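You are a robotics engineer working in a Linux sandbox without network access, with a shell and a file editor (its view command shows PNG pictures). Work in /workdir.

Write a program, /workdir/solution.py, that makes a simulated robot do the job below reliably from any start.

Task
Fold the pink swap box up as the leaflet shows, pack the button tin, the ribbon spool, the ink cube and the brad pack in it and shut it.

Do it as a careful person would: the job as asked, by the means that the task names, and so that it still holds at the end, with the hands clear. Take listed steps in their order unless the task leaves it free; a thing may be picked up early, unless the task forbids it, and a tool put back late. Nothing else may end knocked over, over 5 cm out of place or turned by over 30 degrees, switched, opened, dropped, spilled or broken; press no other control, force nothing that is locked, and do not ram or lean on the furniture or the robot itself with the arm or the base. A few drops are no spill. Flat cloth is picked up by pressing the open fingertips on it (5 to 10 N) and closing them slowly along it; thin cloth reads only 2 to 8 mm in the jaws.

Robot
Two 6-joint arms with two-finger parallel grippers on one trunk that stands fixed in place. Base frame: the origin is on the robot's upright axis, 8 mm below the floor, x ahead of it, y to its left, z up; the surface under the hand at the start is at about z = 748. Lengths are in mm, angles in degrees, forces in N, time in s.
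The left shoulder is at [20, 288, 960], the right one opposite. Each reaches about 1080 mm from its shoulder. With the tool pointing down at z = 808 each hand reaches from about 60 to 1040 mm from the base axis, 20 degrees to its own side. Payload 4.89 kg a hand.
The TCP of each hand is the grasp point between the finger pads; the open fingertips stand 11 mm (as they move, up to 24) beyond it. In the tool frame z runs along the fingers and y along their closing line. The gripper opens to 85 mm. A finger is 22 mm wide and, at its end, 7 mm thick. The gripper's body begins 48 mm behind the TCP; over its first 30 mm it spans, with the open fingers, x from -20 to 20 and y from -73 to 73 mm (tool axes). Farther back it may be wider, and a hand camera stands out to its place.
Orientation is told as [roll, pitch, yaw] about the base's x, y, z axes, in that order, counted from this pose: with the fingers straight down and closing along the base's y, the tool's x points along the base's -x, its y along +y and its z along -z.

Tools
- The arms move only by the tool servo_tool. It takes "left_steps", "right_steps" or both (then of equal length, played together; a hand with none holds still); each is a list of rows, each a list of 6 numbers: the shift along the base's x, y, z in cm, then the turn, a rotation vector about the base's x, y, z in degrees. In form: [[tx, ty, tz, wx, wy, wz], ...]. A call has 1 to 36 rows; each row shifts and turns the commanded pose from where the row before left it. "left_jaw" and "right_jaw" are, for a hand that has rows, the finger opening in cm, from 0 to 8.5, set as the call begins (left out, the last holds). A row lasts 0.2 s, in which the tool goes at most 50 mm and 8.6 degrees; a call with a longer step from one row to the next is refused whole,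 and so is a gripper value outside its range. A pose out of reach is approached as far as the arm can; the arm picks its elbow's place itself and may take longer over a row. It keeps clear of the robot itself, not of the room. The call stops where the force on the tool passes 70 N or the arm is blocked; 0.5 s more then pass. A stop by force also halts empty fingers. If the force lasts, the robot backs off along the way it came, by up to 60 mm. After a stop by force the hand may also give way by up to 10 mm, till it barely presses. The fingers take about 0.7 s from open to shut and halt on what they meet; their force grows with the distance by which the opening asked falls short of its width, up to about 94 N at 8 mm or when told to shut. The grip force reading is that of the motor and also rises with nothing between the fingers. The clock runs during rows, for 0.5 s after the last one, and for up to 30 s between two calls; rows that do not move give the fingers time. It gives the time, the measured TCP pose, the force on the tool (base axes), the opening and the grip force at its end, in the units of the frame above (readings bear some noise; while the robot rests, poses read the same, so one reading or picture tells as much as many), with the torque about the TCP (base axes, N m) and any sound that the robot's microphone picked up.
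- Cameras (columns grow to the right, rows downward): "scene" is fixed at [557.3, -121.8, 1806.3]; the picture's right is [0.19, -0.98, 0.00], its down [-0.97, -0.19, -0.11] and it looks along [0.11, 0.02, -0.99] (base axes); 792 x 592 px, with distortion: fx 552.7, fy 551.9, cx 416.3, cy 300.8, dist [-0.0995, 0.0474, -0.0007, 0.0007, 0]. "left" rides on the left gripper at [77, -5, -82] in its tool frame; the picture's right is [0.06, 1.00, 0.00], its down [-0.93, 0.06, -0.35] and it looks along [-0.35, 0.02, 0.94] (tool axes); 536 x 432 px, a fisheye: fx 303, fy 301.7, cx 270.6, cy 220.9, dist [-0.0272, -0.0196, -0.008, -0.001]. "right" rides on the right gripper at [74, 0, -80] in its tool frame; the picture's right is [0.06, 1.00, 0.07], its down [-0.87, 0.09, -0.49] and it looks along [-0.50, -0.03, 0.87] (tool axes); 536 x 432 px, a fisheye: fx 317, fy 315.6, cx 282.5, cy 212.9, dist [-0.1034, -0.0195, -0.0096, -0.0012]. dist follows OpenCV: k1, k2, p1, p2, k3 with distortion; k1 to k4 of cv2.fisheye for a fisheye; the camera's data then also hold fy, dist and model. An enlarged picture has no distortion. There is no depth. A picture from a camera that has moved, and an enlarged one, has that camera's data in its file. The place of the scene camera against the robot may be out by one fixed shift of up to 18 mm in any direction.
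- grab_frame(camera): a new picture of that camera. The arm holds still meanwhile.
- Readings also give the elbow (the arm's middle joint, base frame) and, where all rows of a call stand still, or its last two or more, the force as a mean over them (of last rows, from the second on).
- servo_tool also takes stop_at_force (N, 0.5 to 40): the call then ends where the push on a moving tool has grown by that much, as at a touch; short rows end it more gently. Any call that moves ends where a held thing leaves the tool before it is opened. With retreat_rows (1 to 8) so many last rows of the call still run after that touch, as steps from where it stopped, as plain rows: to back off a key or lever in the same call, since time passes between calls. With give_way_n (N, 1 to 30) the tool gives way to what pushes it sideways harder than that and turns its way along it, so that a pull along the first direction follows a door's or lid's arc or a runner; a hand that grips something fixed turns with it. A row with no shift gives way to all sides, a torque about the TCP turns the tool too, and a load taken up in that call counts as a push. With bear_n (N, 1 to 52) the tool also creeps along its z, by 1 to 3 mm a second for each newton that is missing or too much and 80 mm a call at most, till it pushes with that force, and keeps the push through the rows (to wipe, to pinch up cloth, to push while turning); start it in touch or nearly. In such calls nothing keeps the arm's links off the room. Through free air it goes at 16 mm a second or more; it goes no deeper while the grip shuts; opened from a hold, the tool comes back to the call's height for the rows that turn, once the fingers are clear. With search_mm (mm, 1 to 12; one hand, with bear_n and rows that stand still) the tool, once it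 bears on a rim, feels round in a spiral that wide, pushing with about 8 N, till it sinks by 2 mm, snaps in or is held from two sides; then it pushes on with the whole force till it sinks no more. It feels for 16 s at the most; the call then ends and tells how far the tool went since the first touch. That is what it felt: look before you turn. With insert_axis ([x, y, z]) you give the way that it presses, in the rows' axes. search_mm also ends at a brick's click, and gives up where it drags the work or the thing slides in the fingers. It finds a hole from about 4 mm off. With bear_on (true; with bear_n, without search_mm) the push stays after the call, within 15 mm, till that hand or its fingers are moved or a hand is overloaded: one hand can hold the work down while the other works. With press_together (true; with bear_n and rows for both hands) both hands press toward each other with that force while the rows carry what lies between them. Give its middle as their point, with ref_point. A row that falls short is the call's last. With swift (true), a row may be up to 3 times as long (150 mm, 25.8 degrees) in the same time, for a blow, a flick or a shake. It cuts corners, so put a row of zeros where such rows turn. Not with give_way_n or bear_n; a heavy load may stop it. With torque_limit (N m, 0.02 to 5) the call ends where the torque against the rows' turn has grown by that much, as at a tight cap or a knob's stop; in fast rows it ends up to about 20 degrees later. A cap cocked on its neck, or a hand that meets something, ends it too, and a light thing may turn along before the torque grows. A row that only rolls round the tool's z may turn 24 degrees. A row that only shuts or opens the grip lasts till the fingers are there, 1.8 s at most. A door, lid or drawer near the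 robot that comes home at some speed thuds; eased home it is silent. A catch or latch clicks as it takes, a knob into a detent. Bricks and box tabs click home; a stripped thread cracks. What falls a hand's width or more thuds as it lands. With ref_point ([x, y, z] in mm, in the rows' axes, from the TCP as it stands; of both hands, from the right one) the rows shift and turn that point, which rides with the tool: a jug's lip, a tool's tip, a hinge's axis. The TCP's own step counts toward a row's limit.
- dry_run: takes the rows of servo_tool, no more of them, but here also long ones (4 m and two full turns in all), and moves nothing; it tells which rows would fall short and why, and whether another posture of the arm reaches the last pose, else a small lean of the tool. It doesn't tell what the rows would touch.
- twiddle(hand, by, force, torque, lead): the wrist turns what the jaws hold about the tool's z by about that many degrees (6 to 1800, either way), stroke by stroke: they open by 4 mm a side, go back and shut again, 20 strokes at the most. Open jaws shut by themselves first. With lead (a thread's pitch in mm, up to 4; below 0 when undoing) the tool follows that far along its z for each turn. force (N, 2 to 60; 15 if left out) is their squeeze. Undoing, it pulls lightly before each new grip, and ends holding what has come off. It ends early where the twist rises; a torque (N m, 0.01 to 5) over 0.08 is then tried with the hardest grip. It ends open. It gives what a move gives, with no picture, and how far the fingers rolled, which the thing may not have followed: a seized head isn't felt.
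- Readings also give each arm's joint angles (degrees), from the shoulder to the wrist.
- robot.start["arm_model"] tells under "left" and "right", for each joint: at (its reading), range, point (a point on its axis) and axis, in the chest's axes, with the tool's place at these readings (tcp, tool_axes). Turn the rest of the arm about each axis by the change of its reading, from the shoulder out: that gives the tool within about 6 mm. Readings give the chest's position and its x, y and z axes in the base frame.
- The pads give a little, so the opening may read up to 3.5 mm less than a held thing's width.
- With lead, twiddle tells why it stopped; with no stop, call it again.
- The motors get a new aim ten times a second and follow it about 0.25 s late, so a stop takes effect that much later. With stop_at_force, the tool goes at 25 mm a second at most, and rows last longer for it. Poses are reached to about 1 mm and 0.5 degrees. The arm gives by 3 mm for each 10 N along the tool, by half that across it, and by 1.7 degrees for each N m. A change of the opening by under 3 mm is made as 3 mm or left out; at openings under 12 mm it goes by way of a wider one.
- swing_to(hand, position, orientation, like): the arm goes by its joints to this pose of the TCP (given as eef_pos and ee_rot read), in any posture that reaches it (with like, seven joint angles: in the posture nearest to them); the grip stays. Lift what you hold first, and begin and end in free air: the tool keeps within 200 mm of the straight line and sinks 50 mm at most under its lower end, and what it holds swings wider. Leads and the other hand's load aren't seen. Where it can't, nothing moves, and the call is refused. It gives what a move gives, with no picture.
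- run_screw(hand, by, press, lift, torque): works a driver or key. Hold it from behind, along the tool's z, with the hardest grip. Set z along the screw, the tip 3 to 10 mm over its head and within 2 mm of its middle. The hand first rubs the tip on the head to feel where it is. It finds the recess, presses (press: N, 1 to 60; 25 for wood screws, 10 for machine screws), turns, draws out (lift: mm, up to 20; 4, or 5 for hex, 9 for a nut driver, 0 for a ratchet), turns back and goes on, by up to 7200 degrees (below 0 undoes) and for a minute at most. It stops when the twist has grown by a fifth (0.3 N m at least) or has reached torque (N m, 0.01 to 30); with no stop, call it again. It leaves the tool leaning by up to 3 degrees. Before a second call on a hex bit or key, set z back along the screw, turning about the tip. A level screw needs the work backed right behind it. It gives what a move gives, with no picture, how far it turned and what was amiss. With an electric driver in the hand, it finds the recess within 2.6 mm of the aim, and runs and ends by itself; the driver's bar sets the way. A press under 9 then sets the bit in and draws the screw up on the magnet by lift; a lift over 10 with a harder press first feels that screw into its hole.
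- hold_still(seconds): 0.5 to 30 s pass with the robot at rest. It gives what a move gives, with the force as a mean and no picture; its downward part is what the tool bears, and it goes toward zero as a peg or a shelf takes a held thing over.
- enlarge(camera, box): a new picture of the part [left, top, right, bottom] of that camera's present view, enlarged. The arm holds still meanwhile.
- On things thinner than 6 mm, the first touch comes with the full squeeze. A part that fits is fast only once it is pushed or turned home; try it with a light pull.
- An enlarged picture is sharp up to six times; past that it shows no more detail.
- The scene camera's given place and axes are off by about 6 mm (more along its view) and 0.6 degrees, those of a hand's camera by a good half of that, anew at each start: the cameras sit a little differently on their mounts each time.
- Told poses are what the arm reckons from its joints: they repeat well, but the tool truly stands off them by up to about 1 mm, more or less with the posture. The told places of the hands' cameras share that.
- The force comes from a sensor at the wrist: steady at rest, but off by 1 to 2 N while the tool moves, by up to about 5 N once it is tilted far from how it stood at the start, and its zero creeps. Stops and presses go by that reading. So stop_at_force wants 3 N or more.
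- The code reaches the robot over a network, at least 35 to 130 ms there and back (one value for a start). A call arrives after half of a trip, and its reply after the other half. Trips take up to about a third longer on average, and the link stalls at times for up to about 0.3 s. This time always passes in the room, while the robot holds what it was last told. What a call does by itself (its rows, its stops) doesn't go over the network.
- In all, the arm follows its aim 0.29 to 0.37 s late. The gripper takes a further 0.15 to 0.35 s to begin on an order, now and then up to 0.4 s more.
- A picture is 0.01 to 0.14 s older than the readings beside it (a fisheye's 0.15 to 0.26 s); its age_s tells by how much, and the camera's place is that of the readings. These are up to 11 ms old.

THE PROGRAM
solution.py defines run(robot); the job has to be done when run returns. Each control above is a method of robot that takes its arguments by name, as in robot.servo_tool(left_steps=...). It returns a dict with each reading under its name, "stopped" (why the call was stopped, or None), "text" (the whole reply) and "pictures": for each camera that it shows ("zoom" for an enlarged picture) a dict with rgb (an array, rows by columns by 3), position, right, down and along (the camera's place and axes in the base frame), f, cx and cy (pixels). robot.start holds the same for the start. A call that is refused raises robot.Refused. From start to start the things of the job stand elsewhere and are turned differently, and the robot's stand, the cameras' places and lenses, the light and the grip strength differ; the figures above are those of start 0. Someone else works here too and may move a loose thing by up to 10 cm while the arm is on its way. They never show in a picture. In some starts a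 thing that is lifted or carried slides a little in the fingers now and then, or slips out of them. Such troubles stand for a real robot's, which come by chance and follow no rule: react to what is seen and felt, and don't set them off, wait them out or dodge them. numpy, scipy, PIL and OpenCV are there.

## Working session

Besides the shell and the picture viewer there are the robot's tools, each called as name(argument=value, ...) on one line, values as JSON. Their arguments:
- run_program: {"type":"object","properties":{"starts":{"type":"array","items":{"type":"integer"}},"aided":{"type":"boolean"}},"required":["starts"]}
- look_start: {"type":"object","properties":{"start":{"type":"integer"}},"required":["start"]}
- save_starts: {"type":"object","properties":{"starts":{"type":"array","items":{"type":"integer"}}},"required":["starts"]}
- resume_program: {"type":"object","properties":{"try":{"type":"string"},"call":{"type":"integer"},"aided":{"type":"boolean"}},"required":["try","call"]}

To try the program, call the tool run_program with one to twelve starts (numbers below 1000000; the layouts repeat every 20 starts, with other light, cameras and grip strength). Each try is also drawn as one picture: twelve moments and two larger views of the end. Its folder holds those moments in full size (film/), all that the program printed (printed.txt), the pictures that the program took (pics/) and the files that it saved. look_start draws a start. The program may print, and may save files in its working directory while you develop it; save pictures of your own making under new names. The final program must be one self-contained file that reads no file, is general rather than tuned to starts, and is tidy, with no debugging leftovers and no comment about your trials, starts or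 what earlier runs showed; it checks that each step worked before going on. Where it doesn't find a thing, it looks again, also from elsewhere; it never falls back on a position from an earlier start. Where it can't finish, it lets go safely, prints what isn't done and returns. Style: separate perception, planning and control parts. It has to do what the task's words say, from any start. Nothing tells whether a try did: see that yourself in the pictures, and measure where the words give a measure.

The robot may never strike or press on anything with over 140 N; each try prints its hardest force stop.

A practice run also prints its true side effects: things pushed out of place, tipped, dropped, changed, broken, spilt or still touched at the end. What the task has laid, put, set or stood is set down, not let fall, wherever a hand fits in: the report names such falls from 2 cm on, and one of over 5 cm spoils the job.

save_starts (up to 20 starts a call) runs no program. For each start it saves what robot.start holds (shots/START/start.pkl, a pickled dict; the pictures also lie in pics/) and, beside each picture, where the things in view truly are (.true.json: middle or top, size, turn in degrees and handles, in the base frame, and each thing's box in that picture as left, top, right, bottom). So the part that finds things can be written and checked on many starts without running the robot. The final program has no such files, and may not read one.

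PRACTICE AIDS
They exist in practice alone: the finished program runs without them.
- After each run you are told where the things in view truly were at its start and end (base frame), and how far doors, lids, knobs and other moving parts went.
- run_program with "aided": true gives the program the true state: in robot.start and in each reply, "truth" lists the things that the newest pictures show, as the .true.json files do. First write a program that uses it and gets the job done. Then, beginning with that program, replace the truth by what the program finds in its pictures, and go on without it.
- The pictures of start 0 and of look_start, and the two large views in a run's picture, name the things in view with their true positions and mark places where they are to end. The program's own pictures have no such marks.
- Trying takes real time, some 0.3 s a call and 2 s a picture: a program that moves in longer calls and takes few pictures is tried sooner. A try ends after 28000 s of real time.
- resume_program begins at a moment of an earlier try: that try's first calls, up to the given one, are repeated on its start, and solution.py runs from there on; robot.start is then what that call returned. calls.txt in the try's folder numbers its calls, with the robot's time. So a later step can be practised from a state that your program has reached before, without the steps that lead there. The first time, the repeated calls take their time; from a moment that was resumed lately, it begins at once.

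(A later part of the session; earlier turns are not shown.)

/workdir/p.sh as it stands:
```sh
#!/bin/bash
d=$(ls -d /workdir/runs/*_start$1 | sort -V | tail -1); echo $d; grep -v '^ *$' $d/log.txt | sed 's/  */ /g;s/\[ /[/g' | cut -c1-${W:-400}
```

run_program(starts=[80,81,82,83,84,85,86,87,88,89], aided=true)

```text
start 80: the program ran to its end; ended at 691 s after 370 calls; force stops 0; side effects: none; picture: runs/079_start80/film.png
truly, at the start (base frame, mm): pink swap box middle [647.0, 40.0, 749.0], turned -36.0 degrees; button tin middle [781.0, -318.0, 763.0], turned -160.0 degrees; pink swap box inside top [648.0, 41.0, 751.0], turned -36.0 degrees; ribbon spool middle [644.0, -390.0, 763.0], turned 150.0 degrees; ink cube middle [686.0, -269.0, 763.0], turned -159.0 degrees; brad pack middle [728.0, -400.0, 762.0], turned 73.0 degrees; pink swap box left front ear middle [490.0, 21.0, 749.0], turned to -0.0 degrees (shut 90.0, open 0.0); pink swap box front wall middle [585.0, -47.0, 749.0], turned to -0.0 degrees (shut 90.0, open 0.0); pink swap box left side middle [553.0, 108.0, 749.0], turned to 0.0 degrees (shut 90.0, open 0.0); pink swap box wall top middle [568.0, -70.0, 749.0], turned to -0.0 degrees (shut 90.0, open 0.0); supplies board middle [711.0, -353.0, 750.0], turned 154.0 degrees; pink swap box inner wall middle [552.0, -92.0, 749.0], turned to -0.0 degrees (shut 90.0, open 0.0); pink swap box left back ear middle [615.0, 194.0, 749.0], turned to 0.0 degrees (shut 90.0, open 0.0); pink swap box back wall middle [710.0, 126.0, 749.0], turned to -0.0 degrees (shut 90.0, open 0.0); pink swap box right front ear middle [679.0, -116.0, 749.0], turned to -0.0 degrees (shut 90.0, open 0.0); pink swap box right side middle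 [742.0, -29.0, 749.0], turned to 0.0 degrees (shut 90.0, open 0.0)
truly, at the end (base frame, mm): pink swap box middle [657.0, 47.0, 749.0], turned -37.0 degrees; button tin middle [615.0, 42.0, 761.0], turned -167.0 degrees; pink swap box inside top [658.0, 48.0, 751.0], turned -37.0 degrees; ribbon spool middle [651.0, 93.0, 760.0], turned 132.0 degrees; ink cube middle [665.0, 3.0, 761.0], turned -127.0 degrees; brad pack middle [705.0, 55.0, 759.0], turned 53.0 degrees; pink swap box wall top middle [609.0, -16.0, 799.0], turned to 90.3 degrees (shut 90.0, open 0.0); pink swap box left lid wing middle [592.0, 101.0, 777.0], turned to 97.0 degrees (shut 90.0, open 0.0); pink swap box left side middle [583.0, 102.0, 774.0], turned to 90.0 degrees (shut 90.0, open 0.0); pink swap box front wall middle [607.0, -19.0, 774.0], turned to 89.4 degrees (shut 90.0, open 0.0); pink swap box inner wall middle [612.0, -13.0, 774.0], turned to 88.9 degrees (shut 90.0, open 0.0); pink swap box lid flap middle [614.0, -9.0, 772.0], turned to 84.9 degrees (shut 90.0, open 0.0); pink swap box left front ear middle [560.0, 21.0, 774.0], turned to 89.6 degrees (shut 90.0, open 0.0); pink swap box left back ear middle [653.0, 148.0, 774.0], turned to 89.5 degrees (shut 90.0, open 0.0); pink swap box lid middle [661.0, 52.0, 796.0], turned to 94.8 degrees (shut 90.0, open 0.0); pink swap box back wall middle [706.0, 113.0, 774.0], turned to 87.7 degrees (shut 90.0, open 0.0)
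truly, parts that move: pink swap box left front ear turns from 90 (shut) to 0 (open) degrees: -0 at the start, -69.9 to 146.6 on the way, 89.6 at the end; pink swap box front wall turns from 90 (shut) to 0 (open) degrees: -0 at the start, -0 to 90.5 on the way, 89.4 at the end; pink swap box left side turns from 90 (shut) to 0 (open) degrees: 0 at the start, 0 to 158.2 on the way, 90 at the end; pink swap box wall top turns from 90 (shut) to 0 (open) degrees: -0 at the start, -0 to 98.4 on the way, 90.3 at the end; pink swap box inner wall turns from 90 (shut) to 0 (open) degrees: -0 at the start, -0 to 115.8 on the way, 88.9 at the end; pink swap box left back ear turns from 90 (shut) to 0 (open) degrees: 0 at the start, -69.9 to 153.1 on the way, 89.5 at the end; pink swap box back wall turns from 90 (shut) to 0 (open) degrees: -0 at the start, -0.3 to 90.5 on the way, 87.7 at the end; pink swap box right front ear turns from 90 (shut) to 0 (open) degrees: -0 at the start, -70.1 to 147.2 on the way, 89.6 at the end
The box is folded, packed and shut.

start 81: the program ran to its end; ended at 246 s after 138 calls; force stops 0; side effects: none; picture: runs/079_start81/film.png
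truly, at the start (base frame, mm): pink swap box middle [570.0, 82.0, 737.0], turned 7.0 degrees; button tin middle [551.0, -240.0, 751.0], turned -163.0 degrees; pink swap box inside top [570.0, 84.0, 738.0], turned 7.0 degrees; ribbon spool middle [431.0, -270.0, 751.0], turned -162.0 degrees; ink cube middle [487.0, -202.0, 751.0], turned -45.0 degrees; brad pack middle [519.0, -313.0, 751.0], turned 20.0 degrees; supplies board middle [508.0, -251.0, 738.0], turned 156.0 degrees; pink swap box right side middle [686.0, 97.0, 737.0], turned to 0.0 degrees (shut 90.0, open 0.0); pink swap box back wall middle [557.0, 188.0, 737.0], turned to -0.0 degrees (shut 90.0, open 0.0); pink swap box right back ear middle [673.0, 202.0, 737.0], turned to 0.0 degrees (shut 90.0, open 0.0); pink swap box front wall middle [583.0, -24.0, 737.0], turned to -0.0 degrees (shut 90.0, open 0.0); pink swap box right front ear middle [699.0, -10.0, 737.0], turned to -0.0 degrees (shut 90.0, open 0.0); pink swap box left side middle [454.0, 68.0, 737.0], turned to 0.0 degrees (shut 90.0, open 0.0); pink swap box wall top middle [586.0, -52.0, 737.0], turned to -0.0 degrees (shut 90.0, open 0.0); pink swap box left back ear middle [441.0, 174.0, 737.0], turned to 0.0 degrees (shut 90.0, open 0.0); pink swap box lid middle [544.0, 289.0, 737.0], turned to 0.0 degrees (shut 90.0, open 0.0)
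truly, at the end (base frame, mm): pink swap box middle [582.0, 87.0, 737.0], turned 5.0 degrees; button tin middle [551.0, -240.0, 751.0], turned -163.0 degrees; pink swap box inside top [581.0, 89.0, 738.0], turned 5.0 degrees; ribbon spool middle [431.0, -270.0, 751.0], turned -162.0 degrees; ink cube middle [487.0, -202.0, 751.0], turned -45.0 degrees; brad pack middle [519.0, -313.0, 751.0], turned 20.0 degrees; pink swap box left back ear middle [457.0, 184.0, 737.0], turned to 0.0 degrees (shut 90.0, open 0.0); pink swap box left front ear middle [474.0, -29.0, 737.0], turned to 0.0 degrees (shut 90.0, open 0.0); pink swap box left lid wing middle [459.0, 290.0, 737.0], turned to 0.0 degrees (shut 90.0, open 0.0); pink swap box inner wall middle [594.0, -75.0, 737.0], turned to -0.0 degrees (shut 90.0, open 0.0); pink swap box wall top middle [592.0, -47.0, 737.0], turned to -0.0 degrees (shut 90.0, open 0.0); pink swap box front wall middle [590.0, -19.0, 737.0], turned to 0.0 degrees (shut 90.0, open 0.0); pink swap box back wall middle [573.0, 194.0, 737.0], turned to 0.0 degrees (shut 90.0, open 0.0); pink swap box lid middle [565.0, 295.0, 737.0], turned to -0.0 degrees (shut 90.0, open 0.0); pink swap box left side middle [465.0, 78.0, 737.0], turned to -0.0 degrees (shut 90.0, open 0.0); supplies board middle [508.0, -251.0, 738.0], turned 156.0 degrees
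truly, parts that move: pink swap box right side turns from 90 (shut) to 0 (open) degrees: 0 at the start, 0 to 0 on the way, 0 at the end; pink swap box back wall turns from 90 (shut) to 0 (open) degrees: -0 at the start, -0 to -0 on the way, 0 at the end; pink swap box right back ear turns from 90 (shut) to 0 (open) degrees: 0 at the start, 0 to 0 on the way, 0 at the end; pink swap box front wall turns from 90 (shut) to 0 (open) degrees: -0 at the start, -0 to -0 on the way, 0 at the end; pink swap box right front ear turns from 90 (shut) to 0 (open) degrees: -0 at the start, -0 to -0 on the way, 0 at the end; pink swap box left side turns from 90 (shut) to 0 (open) degrees: 0 at the start, 0 to 5.7 on the way, -0 at the end; pink swap box wall top turns from 90 (shut) to 0 (open) degrees: -0 at the start, -0 to -0 on the way, -0 at the end; pink swap box left back ear turns from 90 (shut) to 0 (open) degrees: 0 at the start, 0 to 0 on the way, 0 at the end
Stopped: it did not come out right. Not done: raise one side; raise the other side; fold in the left front ear; fold in the left back ear; fold in the right front ear; fold in the right back ear; square the left side; square the right side; raise the front wall; lock the front wall over the ears; raise the back wall; fold the lid's wings and flap; pack the button tin; pack the ribbon spool; pack the ink cube; pack the brad pack; shut the box.

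start 82: the program ran to its end; ended at 649 s after 357 calls; force stops 0; side effects: swap brads broken; picture: runs/079_start82/film.png
truly, at the start (base frame, mm): pink swap box middle [619.0, 73.0, 750.0], turned -22.0 degrees; button tin middle [644.0, -370.0, 765.0], turned 70.0 degrees; pink swap box inside top [620.0, 75.0, 752.0], turned -22.0 degrees; ribbon spool middle [596.0, -256.0, 764.0], turned -110.0 degrees; ink cube middle [679.0, -313.0, 765.0], turned 156.0 degrees; brad pack middle [579.0, -330.0, 764.0], turned -95.0 degrees; pink swap box left side middle [511.0, 117.0, 750.0], turned to 0.0 degrees (shut 90.0, open 0.0); pink swap box left back ear middle [551.0, 215.0, 750.0], turned to 0.0 degrees (shut 90.0, open 0.0); supplies board middle [641.0, -311.0, 752.0], turned 66.0 degrees; pink swap box back wall middle [659.0, 172.0, 750.0], turned to -0.0 degrees (shut 90.0, open 0.0); pink swap box left front ear middle [470.0, 18.0, 750.0], turned to -0.0 degrees (shut 90.0, open 0.0); pink swap box front wall middle [579.0, -26.0, 750.0], turned to -0.0 degrees (shut 90.0, open 0.0); pink swap box left lid wing middle [601.0, 309.0, 750.0], turned to 0.0 degrees (shut 90.0, open 0.0); pink swap box wall top middle [568.0, -52.0, 750.0], turned to -0.0 degrees (shut 90.0, open 0.0); pink swap box lid middle [698.0, 266.0, 750.0], turned to 0.0 degrees (shut 90.0, open 0.0); pink swap box right side middle [727.0, 29.0, 750.0], turned to 0.0 degrees (shut 90.0, open 0.0)
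truly, at the end (base frame, mm): pink swap box middle [625.0, 72.0, 750.0], turned -39.0 degrees; button tin middle [585.0, 69.0, 762.0], turned 92.0 degrees; pink swap box inside top [626.0, 73.0, 752.0], turned -39.0 degrees; ribbon spool middle [625.0, 122.0, 761.0], turned -119.0 degrees; ink cube middle [633.0, 26.0, 762.0], turned 141.0 degrees; brad pack middle [675.0, 79.0, 760.0], turned -129.0 degrees; pink swap box wall top middle [576.0, 11.0, 800.0], turned to 88.8 degrees (shut 90.0, open 0.0); pink swap box left lid wing middle [563.0, 128.0, 778.0], turned to 98.9 degrees (shut 90.0, open 0.0); pink swap box left side middle [554.0, 129.0, 775.0], turned to 90.3 degrees (shut 90.0, open 0.0); pink swap box front wall middle [574.0, 8.0, 775.0], turned to 89.4 degrees (shut 90.0, open 0.0); pink swap box inner wall middle [578.0, 14.0, 776.0], turned to 90.4 degrees (shut 90.0, open 0.0); pink swap box lid flap middle [581.0, 17.0, 775.0], turned to 85.5 degrees (shut 90.0, open 0.0); pink swap box left back ear middle [626.0, 172.0, 775.0], turned to 89.5 degrees (shut 90.0, open 0.0); pink swap box left front ear middle [528.0, 50.0, 775.0], turned to 89.6 degrees (shut 90.0, open 0.0); pink swap box lid middle [630.0, 77.0, 798.0], turned to 94.2 degrees (shut 90.0, open 0.0); pink swap box back wall middle [677.0, 136.0, 775.0], turned to 87.6 degrees (shut 90.0, open 0.0)
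truly, parts that move: pink swap box left side turns from 90 (shut) to 0 (open) degrees: 0 at the start, 0 to 158.3 on the way, 90.3 at the end; pink swap box left back ear turns from 90 (shut) to 0 (open) degrees: 0 at the start, -70.4 to 150.7 on the way, 89.5 at the end; pink swap box back wall turns from 90 (shut) to 0 (open) degrees: -0 at the start, -0.4 to 90.5 on the way, 87.6 at the end; pink swap box left front ear turns from 90 (shut) to 0 (open) degrees: -0 at the start, -70.4 to 148.3 on the way, 89.6 at the end; pink swap box front wall turns from 90 (shut) to 0 (open) degrees: -0 at the start, -0 to 90.5 on the way, 89.4 at the end; pink swap box left lid wing turns from 90 (shut) to 0 (open) degrees: 0 at the start, 0 to 169.8 on the way, 98.9 at the end; pink swap box wall top turns from 90 (shut) to 0 (open) degrees: -0 at the start, -0 to 98.7 on the way, 88.8 at the end; pink swap box lid turns from 90 (shut) to 0 (open) degrees: 0 at the start, 0 to 94.2 on the way, 94.2 at the end
The box is folded, packed and shut.

start 83: the program ran to its end; ended at 693 s after 393 calls; force stops 0; side effects: none; picture: runs/079_start83/film.png
truly, at the start (base frame, mm): pink swap box middle [583.0, 54.0, 750.0], turned -56.0 degrees; button tin middle [498.0, -277.0, 764.0], turned -164.0 degrees; pink swap box inside top [585.0, 55.0, 752.0], turned -56.0 degrees; ribbon spool middle [620.0, -291.0, 764.0], turned 59.0 degrees; ink cube middle [562.0, -307.0, 765.0], turned 2.0 degrees; brad pack middle [530.0, -212.0, 764.0], turned -130.0 degrees; pink swap box front wall middle [494.0, -5.0, 750.0], turned to -0.0 degrees (shut 90.0, open 0.0); pink swap box left side middle [519.0, 151.0, 750.0], turned to 0.0 degrees (shut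 90.0, open 0.0); supplies board middle [556.0, -278.0, 752.0], turned -37.0 degrees; pink swap box wall top middle [471.0, -21.0, 750.0], turned to -0.0 degrees (shut 90.0, open 0.0); pink swap box back wall middle [672.0, 113.0, 750.0], turned to -0.0 degrees (shut 90.0, open 0.0); pink swap box left front ear middle [429.0, 92.0, 750.0], turned to -0.0 degrees (shut 90.0, open 0.0); pink swap box right side middle [648.0, -43.0, 750.0], turned to 0.0 degrees (shut 90.0, open 0.0); pink swap box inner wall middle [448.0, -36.0, 750.0], turned to -0.0 degrees (shut 90.0, open 0.0); pink swap box left back ear middle [607.0, 210.0, 750.0], turned to 0.0 degrees (shut 90.0, open 0.0); pink swap box right front ear middle [558.0, -103.0, 750.0], turned to -0.0 degrees (shut 90.0, open 0.0)
truly, at the end (base frame, mm): pink swap box middle [549.0, 16.0, 750.0], turned -57.0 degrees; button tin middle [515.0, 25.0, 761.0], turned -162.0 degrees; pink swap box inside top [551.0, 16.0, 752.0], turned -57.0 degrees; ribbon spool middle [569.0, 62.0, 761.0], turned 63.0 degrees; ink cube middle [544.0, -30.0, 762.0], turned -58.0 degrees; brad pack middle [601.0, 4.0, 761.0], turned -147.0 degrees; pink swap box wall top middle [483.0, -27.0, 800.0], turned to 89.5 degrees (shut 90.0, open 0.0); pink swap box left side middle [500.0, 92.0, 775.0], turned to 90.4 degrees (shut 90.0, open 0.0); pink swap box left lid wing middle [508.0, 89.0, 778.0], turned to 96.3 degrees (shut 90.0, open 0.0); pink swap box right front ear middle [517.0, -79.0, 774.0], turned to 89.6 degrees (shut 90.0, open 0.0); pink swap box front wall middle [481.0, -29.0, 775.0], turned to 89.4 degrees (shut 90.0, open 0.0); pink swap box inner wall middle [487.0, -25.0, 776.0], turned to 89.7 degrees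 (shut 90.0, open 0.0); pink swap box lid flap middle [490.0, -22.0, 774.0], turned to 85.2 degrees (shut 90.0, open 0.0); pink swap box left back ear middle [581.0, 111.0, 775.0], turned to 89.5 degrees (shut 90.0, open 0.0); pink swap box lid middle [555.0, 19.0, 797.0], turned to 94.5 degrees (shut 90.0, open 0.0); pink swap box right side middle [598.0, -61.0, 775.0], turned to 91.3 degrees (shut 90.0, open 0.0)
truly, parts that move: pink swap box front wall turns from 90 (shut) to 0 (open) degrees: -0 at the start, -0 to 90.5 on the way, 89.4 at the end; pink swap box left side turns from 90 (shut) to 0 (open) degrees: 0 at the start, 0 to 159 on the way, 90.4 at the end; pink swap box wall top turns from 90 (shut) to 0 (open) degrees: -0 at the start, -0 to 98.6 on the way, 89.5 at the end; pink swap box back wall turns from 90 (shut) to 0 (open) degrees: -0 at the start, -0.1 to 90.5 on the way, 87.7 at the end; pink swap box left front ear turns from 90 (shut) to 0 (open) degrees: -0 at the start, -72.4 to 148.3 on the way, 89.6 at the end; pink swap box right side turns from 90 (shut) to 0 (open) degrees: 0 at the start, 0 to 159.1 on the way, 91.3 at the end; pink swap box inner wall turns from 90 (shut) to 0 (open) degrees: -0 at the start, -0 to 107.4 on the way, 89.7 at the end; pink swap box left back ear turns from 90 (shut) to 0 (open) degrees: 0 at the start, -72.3 to 151.1 on the way, 89.5 at the end
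The box is folded, packed and shut.

start 84: the program ran to its end; ended at 654 s after 350 calls; force stops 0; side effects: none; picture: runs/079_start84/film.png
truly, at the start (base frame, mm): pink swap box middle [565.0, 141.0, 734.0], turned -13.0 degrees; button tin middle [577.0, -287.0, 748.0], turned 39.0 degrees; pink swap box inside top [566.0, 143.0, 736.0], turned -13.0 degrees; ribbon spool middle [639.0, -171.0, 749.0], turned -131.0 degrees; ink cube middle [648.0, -253.0, 748.0], turned 100.0 degrees; brad pack middle [554.0, -194.0, 748.0], turned -144.0 degrees; pink swap box left side middle [452.0, 168.0, 734.0], turned to 0.0 degrees (shut 90.0, open 0.0); pink swap box back wall middle [590.0, 245.0, 734.0], turned to -0.0 degrees (shut 90.0, open 0.0); pink swap box left back ear middle [476.0, 271.0, 734.0], turned to 0.0 degrees (shut 90.0, open 0.0); pink swap box front wall middle [541.0, 37.0, 734.0], turned to -0.0 degrees (shut 90.0, open 0.0); pink swap box left front ear middle [427.0, 63.0, 734.0], turned to -0.0 degrees (shut 90.0, open 0.0); pink swap box right side middle [679.0, 115.0, 734.0], turned to 0.0 degrees (shut 90.0, open 0.0); pink swap box wall top middle [534.0, 10.0, 734.0], turned to -0.0 degrees (shut 90.0, open 0.0); pink swap box right back ear middle [703.0, 218.0, 734.0], turned to 0.0 degrees (shut 90.0, open 0.0); pink swap box inner wall middle [528.0, -18.0, 734.0], turned to -0.0 degrees (shut 90.0, open 0.0); pink swap box right front ear middle [654.0, 10.0, 734.0], turned to -0.0 degrees (shut 90.0, open 0.0)
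truly, at the end (base frame, mm): pink swap box middle [577.0, 147.0, 734.0], turned -45.0 degrees; button tin middle [536.0, 148.0, 745.0], turned 23.0 degrees; pink swap box inside top [578.0, 149.0, 736.0], turned -45.0 degrees; ribbon spool middle [579.0, 193.0, 746.0], turned -147.0 degrees; ink cube middle [580.0, 100.0, 745.0], turned 135.0 degrees; brad pack middle [626.0, 146.0, 745.0], turned -135.0 degrees; pink swap box wall top middle [521.0, 92.0, 784.0], turned to 90.3 degrees (shut 90.0, open 0.0); pink swap box right front ear middle [565.0, 48.0, 759.0], turned to 89.6 degrees (shut 90.0, open 0.0); pink swap box left side middle [513.0, 212.0, 759.0], turned to 90.0 degrees (shut 90.0, open 0.0); pink swap box left lid wing middle [521.0, 211.0, 762.0], turned to 97.2 degrees (shut 90.0, open 0.0); pink swap box front wall middle [519.0, 90.0, 759.0], turned to 89.4 degrees (shut 90.0, open 0.0); pink swap box inner wall middle [524.0, 95.0, 760.0], turned to 88.9 degrees (shut 90.0, open 0.0); pink swap box lid flap middle [527.0, 98.0, 757.0], turned to 85.1 degrees (shut 90.0, open 0.0); pink swap box left back ear middle [588.0, 248.0, 759.0], turned to 89.5 degrees (shut 90.0, open 0.0); pink swap box lid middle [582.0, 152.0, 781.0], turned to 94.6 degrees (shut 90.0, open 0.0); pink swap box right lid wing middle [640.0, 90.0, 762.0], turned to 96.6 degrees (shut 90.0, open 0.0)
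truly, parts that move: pink swap box left side turns from 90 (shut) to 0 (open) degrees: 0 at the start, 0 to 158.2 on the way, 90 at the end; pink swap box back wall turns from 90 (shut) to 0 (open) degrees: -0 at the start, -0.6 to 90.5 on the way, 87.7 at the end; pink swap box left back ear turns from 90 (shut) to 0 (open) degrees: 0 at the start, -69.8 to 154.5 on the way, 89.5 at the end; pink swap box front wall turns from 90 (shut) to 0 (open) degrees: -0 at the start, -0 to 90.5 on the way, 89.4 at the end; pink swap box left front ear turns from 90 (shut) to 0 (open) degrees: -0 at the start, -69.9 to 148.7 on the way, 89.6 at the end; pink swap box right side turns from 90 (shut) to 0 (open) degrees: 0 at the start, 0 to 158.4 on the way, 90.1 at the end; pink swap box wall top turns from 90 (shut) to 0 (open) degrees: -0 at the start, -0 to 98.2 on the way, 90.3 at the end; pink swap box right back ear turns from 90 (shut) to 0 (open) degrees: 0 at the start, -70.5 to 150.5 on the way, 89.5 at the end
The box is folded, packed and shut.

start 85: the program ran to its end; ended at 680 s after 377 calls; force stops 0; side effects: none; picture: runs/079_start85/film.png
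truly, at the start (base frame, mm): pink swap box middle [506.0, -50.0, 750.0], turned -35.0 degrees; button tin middle [501.0, -291.0, 765.0], turned -13.0 degrees; pink swap box inside top [507.0, -49.0, 752.0], turned -35.0 degrees; ribbon spool middle [617.0, -351.0, 764.0], turned 139.0 degrees; ink cube middle [584.0, -260.0, 764.0], turned -81.0 degrees; brad pack middle [546.0, -365.0, 763.0], turned 142.0 degrees; pink swap box back wall middle [566.0, 38.0, 750.0], turned to -0.0 degrees (shut 90.0, open 0.0); pink swap box right back ear middle [662.0, -29.0, 750.0], turned to 0.0 degrees (shut 90.0, open 0.0); pink swap box right lid wing middle [713.0, 63.0, 750.0], turned to 0.0 degrees (shut 90.0, open 0.0); pink swap box lid middle [624.0, 121.0, 750.0], turned to 0.0 degrees (shut 90.0, open 0.0); supplies board middle [570.0, -330.0, 752.0], turned 109.0 degrees; pink swap box right side middle [602.0, -117.0, 750.0], turned to 0.0 degrees (shut 90.0, open 0.0); pink swap box left back ear middle [470.0, 104.0, 750.0], turned to 0.0 degrees (shut 90.0, open 0.0); pink swap box left lid wing middle [539.0, 184.0, 750.0], turned to 0.0 degrees (shut 90.0, open 0.0); pink swap box lid flap middle [679.0, 201.0, 750.0], turned to 0.0 degrees (shut 90.0, open 0.0); pink swap box right front ear middle [540.0, -205.0, 750.0], turned to -0.0 degrees (shut 90.0, open 0.0)
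truly, at the end (base frame, mm): pink swap box middle [531.0, -37.0, 750.0], turned -21.0 degrees; button tin middle [492.0, -51.0, 762.0], turned -5.0 degrees; pink swap box inside top [532.0, -35.0, 752.0], turned -21.0 degrees; ribbon spool middle [514.0, 12.0, 761.0], turned 147.0 degrees; ink cube middle [552.0, -74.0, 761.0], turned -111.0 degrees; brad pack middle [575.0, -10.0, 760.0], turned 68.0 degrees; pink swap box wall top middle [503.0, -110.0, 800.0], turned to 87.6 degrees (shut 90.0, open 0.0); pink swap box left back ear middle [500.0, 60.0, 775.0], turned to 89.5 degrees (shut 90.0, open 0.0); pink swap box left front ear middle [445.0, -87.0, 775.0], turned to 89.6 degrees (shut 90.0, open 0.0); pink swap box front wall middle [501.0, -113.0, 775.0], turned to 89.4 degrees (shut 90.0, open 0.0); pink swap box inner wall middle [504.0, -106.0, 776.0], turned to 91.6 degrees (shut 90.0, open 0.0); pink swap box lid flap middle [506.0, -102.0, 773.0], turned to 85.0 degrees (shut 90.0, open 0.0); pink swap box left lid wing middle [454.0, -2.0, 778.0], turned to 96.2 degrees (shut 90.0, open 0.0); pink swap box left side middle [446.0, -3.0, 775.0], turned to 90.0 degrees (shut 90.0, open 0.0); pink swap box back wall middle [561.0, 40.0, 775.0], turned to 87.7 degrees (shut 90.0, open 0.0); pink swap box lid middle [534.0, -30.0, 797.0], turned to 94.8 degrees (shut 90.0, open 0.0)
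truly, parts that move: pink swap box back wall turns from 90 (shut) to 0 (open) degrees: -0 at the start, -0.4 to 90.5 on the way, 87.7 at the end; pink swap box right back ear turns from 90 (shut) to 0 (open) degrees: 0 at the start, -72.9 to 149.4 on the way, 89.5 at the end; pink swap box right lid wing turns from 90 (shut) to 0 (open) degrees: 0 at the start, 0 to 164.8 on the way, 96.2 at the end; pink swap box lid turns from 90 (shut) to 0 (open) degrees: 0 at the start, -0.1 to 94.8 on the way, 94.8 at the end; pink swap box right side turns from 90 (shut) to 0 (open) degrees: 0 at the start, 0 to 159.1 on the way, 91.4 at the end; pink swap box left back ear turns from 90 (shut) to 0 (open) degrees: 0 at the start, -69.9 to 151.8 on the way, 89.5 at the end; pink swap box left lid wing turns from 90 (shut) to 0 (open) degrees: 0 at the start, 0 to 165.4 on the way, 96.2 at the end; pink swap box lid flap turns from 90 (shut) to 0 (open) degrees: 0 at the start, -0.9 to 118.4 on the way, 85 at the end
The box is folded, packed and shut.

start 86: the program ran to its end; ended at 720 s after 395 calls; force stops 0; side effects: none; picture: runs/079_start86/film.png
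truly, at the start (base frame, mm): pink swap box middle [611.0, -58.0, 740.0], turned -109.0 degrees; button tin middle [693.0, -408.0, 753.0], turned -71.0 degrees; pink swap box inside top [612.0, -59.0, 741.0], turned -109.0 degrees; ribbon spool middle [616.0, -286.0, 753.0], turned 48.0 degrees; ink cube middle [629.0, -364.0, 754.0], turned 37.0 degrees; brad pack middle [698.0, -310.0, 752.0], turned -52.0 degrees; supplies board middle [661.0, -344.0, 741.0], turned -104.0 degrees; pink swap box left front ear middle [547.0, 87.0, 740.0], turned to -0.0 degrees (shut 90.0, open 0.0); pink swap box left side middle [649.0, 52.0, 740.0], turned to 0.0 degrees (shut 90.0, open 0.0); pink swap box front wall middle [510.0, -23.0, 740.0], turned to -0.0 degrees (shut 90.0, open 0.0); pink swap box wall top middle [483.0, -14.0, 740.0], turned to -0.0 degrees (shut 90.0, open 0.0); pink swap box inner wall middle [457.0, -5.0, 740.0], turned to -0.0 degrees (shut 90.0, open 0.0); pink swap box left back ear middle [749.0, 17.0, 740.0], turned to 0.0 degrees (shut 90.0, open 0.0); pink swap box right back ear middle [673.0, -203.0, 740.0], turned to 0.0 degrees (shut 90.0, open 0.0); pink swap box right side middle [573.0, -168.0, 740.0], turned to 0.0 degrees (shut 90.0, open 0.0); pink swap box right front ear middle [471.0, -133.0, 740.0], turned to -0.0 degrees (shut 90.0, open 0.0)
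truly, at the end (base frame, mm): pink swap box middle [573.0, -49.0, 740.0], turned -49.0 degrees; button tin middle [535.0, -45.0, 750.0], turned -59.0 degrees; pink swap box inside top [574.0, -48.0, 741.0], turned -49.0 degrees; ribbon spool middle [583.0, -3.0, 751.0], turned 58.0 degrees; ink cube middle [574.0, -96.0, 751.0], turned 41.0 degrees; brad pack middle [624.0, -52.0, 750.0], turned -139.0 degrees; pink swap box wall top middle [514.0, -100.0, 789.0], turned to 93.2 degrees (shut 90.0, open 0.0); pink swap box left lid wing middle [521.0, 18.0, 767.0], turned to 97.4 degrees (shut 90.0, open 0.0); pink swap box left side middle [514.0, 20.0, 765.0], turned to 90.9 degrees (shut 90.0, open 0.0); pink swap box front wall middle [511.0, -103.0, 765.0], turned to 89.5 degrees (shut 90.0, open 0.0); pink swap box right front ear middle [554.0, -147.0, 764.0], turned to 89.6 degrees (shut 90.0, open 0.0); pink swap box inner wall middle [517.0, -98.0, 765.0], turned to 86.0 degrees (shut 90.0, open 0.0); pink swap box lid flap middle [520.0, -95.0, 762.0], turned to 85.0 degrees (shut 90.0, open 0.0); pink swap box left back ear middle [591.0, 50.0, 764.0], turned to 89.5 degrees (shut 90.0, open 0.0); pink swap box lid middle [579.0, -45.0, 786.0], turned to 94.8 degrees (shut 90.0, open 0.0); pink swap box right side middle [633.0, -118.0, 765.0], turned to 91.3 degrees (shut 90.0, open 0.0)
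truly, parts that move: pink swap box left front ear turns from 90 (shut) to 0 (open) degrees: -0 at the start, -74.2 to 149.3 on the way, 89.6 at the end; pink swap box left side turns from 90 (shut) to 0 (open) degrees: 0 at the start, 0 to 159.5 on the way, 90.9 at the end; pink swap box front wall turns from 90 (shut) to 0 (open) degrees: -0 at the start, -0 to 90.5 on the way, 89.5 at the end; pink swap box wall top turns from 90 (shut) to 0 (open) degrees: -0 at the start, -0 to 98.5 on the way, 93.2 at the end; pink swap box inner wall turns from 90 (shut) to 0 (open) degrees: -0 at the start, -0 to 108.3 on the way, 86 at the end; pink swap box left back ear turns from 90 (shut) to 0 (open) degrees: 0 at the start, -74.2 to 149.7 on the way, 89.5 at the end; pink swap box right back ear turns from 90 (shut) to 0 (open) degrees: 0 at the start, -72.7 to 150.6 on the way, 89.5 at the end; pink swap box right side turns from 90 (shut) to 0 (open) degrees: 0 at the start, 0 to 159.1 on the way, 91.3 at the end
The box is folded, packed and shut.

start 87: the program ran to its end; ended at 684 s after 356 calls; force stops 0; side effects: none; picture: runs/079_start87/film.png
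truly, at the start (base frame, mm): pink swap box middle [679.0, -21.0, 731.0], turned -33.0 degrees; button tin middle [634.0, -370.0, 745.0], turned -161.0 degrees; pink swap box inside top [680.0, -19.0, 733.0], turned -33.0 degrees; ribbon spool middle [752.0, -381.0, 745.0], turned -21.0 degrees; ink cube middle [744.0, -321.0, 745.0], turned -60.0 degrees; brad pack middle [690.0, -459.0, 745.0], turned -147.0 degrees; pink swap box left side middle [582.0, 43.0, 731.0], turned to 0.0 degrees (shut 90.0, open 0.0); pink swap box left front ear middle [523.0, -47.0, 731.0], turned to -0.0 degrees (shut 90.0, open 0.0); pink swap box left back ear middle [640.0, 132.0, 731.0], turned to 0.0 degrees (shut 90.0, open 0.0); pink swap box front wall middle [621.0, -110.0, 731.0], turned to -0.0 degrees (shut 90.0, open 0.0); pink swap box back wall middle [738.0, 69.0, 731.0], turned to -0.0 degrees (shut 90.0, open 0.0); pink swap box wall top middle [605.0, -134.0, 731.0], turned to -0.0 degrees (shut 90.0, open 0.0); pink swap box inner wall middle [590.0, -157.0, 731.0], turned to -0.0 degrees (shut 90.0, open 0.0); pink swap box left lid wing middle [707.0, 214.0, 731.0], turned to 0.0 degrees (shut 90.0, open 0.0); pink swap box right side middle [777.0, -85.0, 731.0], turned to 0.0 degrees (shut 90.0, open 0.0); pink swap box lid middle [794.0, 153.0, 731.0], turned to 0.0 degrees (shut 90.0, open 0.0)
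truly, at the end (base frame, mm): pink swap box middle [693.0, -22.0, 731.0], turned -35.0 degrees; button tin middle [654.0, -26.0, 742.0], turned -167.0 degrees; pink swap box inside top [694.0, -20.0, 733.0], turned -35.0 degrees; ribbon spool middle [689.0, 27.0, 742.0], turned -26.0 degrees; ink cube middle [703.0, -66.0, 743.0], turned -35.0 degrees; brad pack middle [741.0, -11.0, 742.0], turned -125.0 degrees; pink swap box wall top middle [648.0, -86.0, 781.0], turned to 90.8 degrees (shut 90.0, open 0.0); pink swap box left lid wing middle [627.0, 31.0, 759.0], turned to 97.3 degrees (shut 90.0, open 0.0); pink swap box left side middle [619.0, 30.0, 757.0], turned to 91.2 degrees (shut 90.0, open 0.0); pink swap box front wall middle [646.0, -89.0, 757.0], turned to 89.4 degrees (shut 90.0, open 0.0); pink swap box left front ear middle [598.0, -51.0, 756.0], turned to 89.6 degrees (shut 90.0, open 0.0); pink swap box inner wall middle [650.0, -83.0, 757.0], turned to 88.4 degrees (shut 90.0, open 0.0); pink swap box left back ear middle [687.0, 79.0, 756.0], turned to 89.5 degrees (shut 90.0, open 0.0); pink swap box lid flap middle [653.0, -79.0, 755.0], turned to 85.1 degrees (shut 90.0, open 0.0); pink swap box lid middle [697.0, -16.0, 778.0], turned to 94.6 degrees (shut 90.0, open 0.0); pink swap box back wall middle [741.0, 46.0, 757.0], turned to 87.7 degrees (shut 90.0, open 0.0)
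truly, parts that move: pink swap box left side turns from 90 (shut) to 0 (open) degrees: 0 at the start, 0 to 159.2 on the way, 91.2 at the end; pink swap box left front ear turns from 90 (shut) to 0 (open) degrees: -0 at the start, -73.2 to 148.2 on the way, 89.6 at the end; pink swap box left back ear turns from 90 (shut) to 0 (open) degrees: 0 at the start, -73.2 to 149.7 on the way, 89.5 at the end; pink swap box front wall turns from 90 (shut) to 0 (open) degrees: -0 at the start, -0 to 90.5 on the way, 89.4 at the end; pink swap box back wall turns from 90 (shut) to 0 (open) degrees: -0 at the start, -0.1 to 90.5 on the way, 87.7 at the end; pink swap box wall top turns from 90 (shut) to 0 (open) degrees: -0 at the start, -0 to 99 on the way, 90.8 at the end; pink swap box inner wall turns from 90 (shut) to 0 (open) degrees: -0 at the start, -0 to 113.5 on the way, 88.4 at the end; pink swap box left lid wing turns from 90 (shut) to 0 (open) degrees: 0 at the start, 0 to 169.4 on the way, 97.3 at the end
The box is folded, packed and shut.

start 88: the program ran to its end; ended at 682 s after 380 calls; force stops 0; side effects: none; picture: runs/079_start88/film.png
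truly, at the start (base frame, mm): pink swap box middle [593.0, -113.0, 751.0], turned -109.0 degrees; button tin middle [682.0, -403.0, 765.0], turned 18.0 degrees; pink swap box inside top [595.0, -114.0, 752.0], turned -109.0 degrees; ribbon spool middle [644.0, -327.0, 765.0], turned -37.0 degrees; ink cube middle [577.0, -334.0, 765.0], turned 96.0 degrees; brad pack middle [583.0, -442.0, 763.0], turned 3.0 degrees; pink swap box left front ear middle [529.0, 32.0, 751.0], turned to -0.0 degrees (shut 90.0, open 0.0); pink swap box front wall middle [492.0, -79.0, 751.0], turned to -0.0 degrees (shut 90.0, open 0.0); pink swap box left side middle [631.0, -3.0, 751.0], turned to 0.0 degrees (shut 90.0, open 0.0); pink swap box wall top middle [465.0, -69.0, 751.0], turned to -0.0 degrees (shut 90.0, open 0.0); pink swap box inner wall middle [439.0, -60.0, 751.0], turned to -0.0 degrees (shut 90.0, open 0.0); supplies board middle [630.0, -384.0, 752.0], turned 93.0 degrees; pink swap box left back ear middle [731.0, -38.0, 751.0], turned to 0.0 degrees (shut 90.0, open 0.0); pink swap box back wall middle [694.0, -148.0, 751.0], turned to -0.0 degrees (shut 90.0, open 0.0); pink swap box right front ear middle [453.0, -188.0, 751.0], turned to -0.0 degrees (shut 90.0, open 0.0); pink swap box right side middle [555.0, -224.0, 751.0], turned to 0.0 degrees (shut 90.0, open 0.0)
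truly, at the end (base frame, mm): pink swap box middle [581.0, -100.0, 751.0], turned -48.0 degrees; button tin middle [542.0, -95.0, 762.0], turned 30.0 degrees; pink swap box inside top [582.0, -99.0, 752.0], turned -48.0 degrees; ribbon spool middle [588.0, -53.0, 762.0], turned -26.0 degrees; ink cube middle [583.0, -146.0, 762.0], turned 132.0 degrees; brad pack middle [633.0, -103.0, 761.0], turned 41.0 degrees; pink swap box wall top middle [522.0, -152.0, 801.0], turned to 90.9 degrees (shut 90.0, open 0.0); pink swap box left lid wing middle [528.0, -33.0, 778.0], turned to 95.4 degrees (shut 90.0, open 0.0); pink swap box left side middle [521.0, -32.0, 776.0], turned to 91.0 degrees (shut 90.0, open 0.0); pink swap box front wall middle [520.0, -154.0, 776.0], turned to 89.4 degrees (shut 90.0, open 0.0); pink swap box inner wall middle [525.0, -150.0, 776.0], turned to 88.3 degrees (shut 90.0, open 0.0); pink swap box lid flap middle [529.0, -147.0, 774.0], turned to 85.1 degrees (shut 90.0, open 0.0); pink swap box left back ear middle [598.0, -1.0, 775.0], turned to 89.5 degrees (shut 90.0, open 0.0); pink swap box left front ear middle [481.0, -106.0, 775.0], turned to 89.6 degrees (shut 90.0, open 0.0); pink swap box lid middle [586.0, -95.0, 798.0], turned to 94.7 degrees (shut 90.0, open 0.0); pink swap box back wall middle [643.0, -45.0, 776.0], turned to 87.7 degrees (shut 90.0, open 0.0)
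truly, parts that move: pink swap box left front ear turns from 90 (shut) to 0 (open) degrees: -0 at the start, -74.5 to 148.9 on the way, 89.6 at the end; pink swap box front wall turns from 90 (shut) to 0 (open) degrees: -0 at the start, -0 to 90.5 on the way, 89.4 at the end; pink swap box left side turns from 90 (shut) to 0 (open) degrees: 0 at the start, 0 to 159.6 on the way, 91 at the end; pink swap box wall top turns from 90 (shut) to 0 (open) degrees: -0 at the start, -0 to 98.7 on the way, 90.9 at the end; pink swap box inner wall turns from 90 (shut) to 0 (open) degrees: -0 at the start, -0 to 109.1 on the way, 88.3 at the end; pink swap box left back ear turns from 90 (shut) to 0 (open) degrees: 0 at the start, -74.4 to 151 on the way, 89.5 at the end; pink swap box back wall turns from 90 (shut) to 0 (open) degrees: -0 at the start, -0.2 to 90.5 on the way, 87.7 at the end; pink swap box right front ear turns from 90 (shut) to 0 (open) degrees: -0 at the start, -74.7 to 151.2 on the way, 89.6 at the end
The box is folded, packed and shut.

start 89: the program ran to its end; ended at 670 s after 378 calls; force stops 0; side effects: none; picture: runs/079_start89/film.png
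truly, at the start (base frame, mm): pink swap box middle [544.0, 93.0, 747.0], turned -70.0 degrees; button tin middle [441.0, -205.0, 761.0], turned 14.0 degrees; pink swap box inside top [545.0, 94.0, 748.0], turned -70.0 degrees; ribbon spool middle [474.0, -332.0, 761.0], turned 78.0 degrees; ink cube middle [434.0, -261.0, 761.0], turned -11.0 degrees; brad pack middle [524.0, -224.0, 760.0], turned -120.0 degrees; pink swap box back wall middle [644.0, 129.0, 747.0], turned to -0.0 degrees (shut 90.0, open 0.0); pink swap box left back ear middle [605.0, 238.0, 747.0], turned to 0.0 degrees (shut 90.0, open 0.0); pink swap box lid middle [740.0, 163.0, 747.0], turned to 0.0 degrees (shut 90.0, open 0.0); pink swap box left lid wing middle [707.0, 264.0, 747.0], turned to 0.0 degrees (shut 90.0, open 0.0); supplies board middle [471.0, -258.0, 748.0], turned -120.0 degrees; pink swap box left side middle [505.0, 203.0, 747.0], turned to 0.0 degrees (shut 90.0, open 0.0); pink swap box right back ear middle [683.0, 19.0, 747.0], turned to 0.0 degrees (shut 90.0, open 0.0); pink swap box right lid wing middle [779.0, 64.0, 747.0], turned to 0.0 degrees (shut 90.0, open 0.0); pink swap box lid flap middle [831.0, 196.0, 747.0], turned to 0.0 degrees (shut 90.0, open 0.0); pink swap box right side middle [583.0, -17.0, 747.0], turned to 0.0 degrees (shut 90.0, open 0.0)
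truly, at the end (base frame, mm): pink swap box middle [512.0, 50.0, 747.0], turned -57.0 degrees; button tin middle [473.0, 58.0, 758.0], turned -12.0 degrees; pink swap box inside top [513.0, 51.0, 748.0], turned -57.0 degrees; ribbon spool middle [526.0, 96.0, 758.0], turned 82.0 degrees; ink cube middle [506.0, 3.0, 758.0], turned 33.0 degrees; brad pack middle [561.0, 38.0, 757.0], turned -147.0 degrees; pink swap box wall top middle [445.0, 8.0, 796.0], turned to 92.6 degrees (shut 90.0, open 0.0); pink swap box right front ear middle [479.0, -44.0, 772.0], turned to 89.6 degrees (shut 90.0, open 0.0); pink swap box left side middle [462.0, 127.0, 772.0], turned to 90.9 degrees (shut 90.0, open 0.0); pink swap box left lid wing middle [470.0, 124.0, 775.0], turned to 97.9 degrees (shut 90.0, open 0.0); pink swap box front wall middle [443.0, 6.0, 772.0], turned to 89.4 degrees (shut 90.0, open 0.0); pink swap box inner wall middle [449.0, 10.0, 772.0], turned to 86.6 degrees (shut 90.0, open 0.0); pink swap box lid flap middle [452.0, 12.0, 771.0], turned to 85.4 degrees (shut 90.0, open 0.0); pink swap box left back ear middle [543.0, 146.0, 771.0], turned to 89.5 degrees (shut 90.0, open 0.0); pink swap box lid middle [517.0, 54.0, 794.0], turned to 94.3 degrees (shut 90.0, open 0.0); pink swap box right side middle [561.0, -27.0, 772.0], turned to 90.1 degrees (shut 90.0, open 0.0)
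truly, parts that move: pink swap box back wall turns from 90 (shut) to 0 (open) degrees: -0 at the start, -0.2 to 90.5 on the way, 87.6 at the end; pink swap box left back ear turns from 90 (shut) to 0 (open) degrees: 0 at the start, -73.2 to 150.9 on the way, 89.5 at the end; pink swap box lid turns from 90 (shut) to 0 (open) degrees: 0 at the start, 0 to 94.3 on the way, 94.3 at the end; pink swap box left lid wing turns from 90 (shut) to 0 (open) degrees: 0 at the start, 0 to 167.7 on the way, 97.9 at the end; pink swap box left side turns from 90 (shut) to 0 (open) degrees: 0 at the start, 0 to 159.2 on the way, 90.9 at the end; pink swap box right back ear turns from 90 (shut) to 0 (open) degrees: 0 at the start, -71 to 151.8 on the way, 89.5 at the end; pink swap box right lid wing turns from 90 (shut) to 0 (open) degrees: 0 at the start, 0 to 164.5 on the way, 95.9 at the end; pink swap box lid flap turns from 90 (shut) to 0 (open) degrees: 0 at the start, -1 to 117 on the way, 85.4 at the end
The box is folded, packed and shut.
```

```bash
cd /workdir && W=900 ./p.sh 81 | head -80
```

```text
/workdir/runs/079_start81
# get_ready t=0 c0 press l 15N I1 bra [2.3 -0.3 0.2] I2 ink [2.3 0.2 0. ] I3 rib None I4 rib None I5 but [1.3 1.7] I6 rib None I7 rib None I8 rib None I9 rib [-1.7 -2.3]
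 L10 0.94 
# raise_side 0 t=28 c23 gl 1.0 0.93 press r 32N feel -1.2mm 3.2N feel 0.0mm 6.7N dwell 1N 31N l: [0 0 0] 
 L11 0.95 
# raise_side 0 1 t=67 c42 gl 0.7 0.94 press r 30N feel -2.0mm 4.2N feel 0.0mm 7.8N dwell 1N 30N l: [0 0 0] 
 L12 0.95 
# raise_side 0 2 t=102 c61 gl 0.7 0.92 press r 30N feel 0.1mm 4.5N feel -1.4mm 6.7N dwell 2N 30N l: [1 -1 0] 
 L13 0.95 
# raise_side 0 3 t=139 c82 gl 0.7 0.92 press r 31N feel 0.0mm 2.6N feel -2.0mm 6.1N dwell 1N 30N l: [-1 -1 0] 
 L14 0.95 
# raise_side 0 4 t=176 c101 gl 1.3 0.93 press r 31N feel -1.1mm 2.6N feel 0.0mm 7.2N dwell 1N 31N l: [0 -1 0] 
 L15 0.95 
# raise_side 0 5 t=212 c120 gl 0.9 0.92 press r 30N feel 0.0mm 3.8N feel 0.0mm 7.4N dwell 1N 29N l: [0 0 0] 
 L16 0.95 
real 288.0148468017578
```

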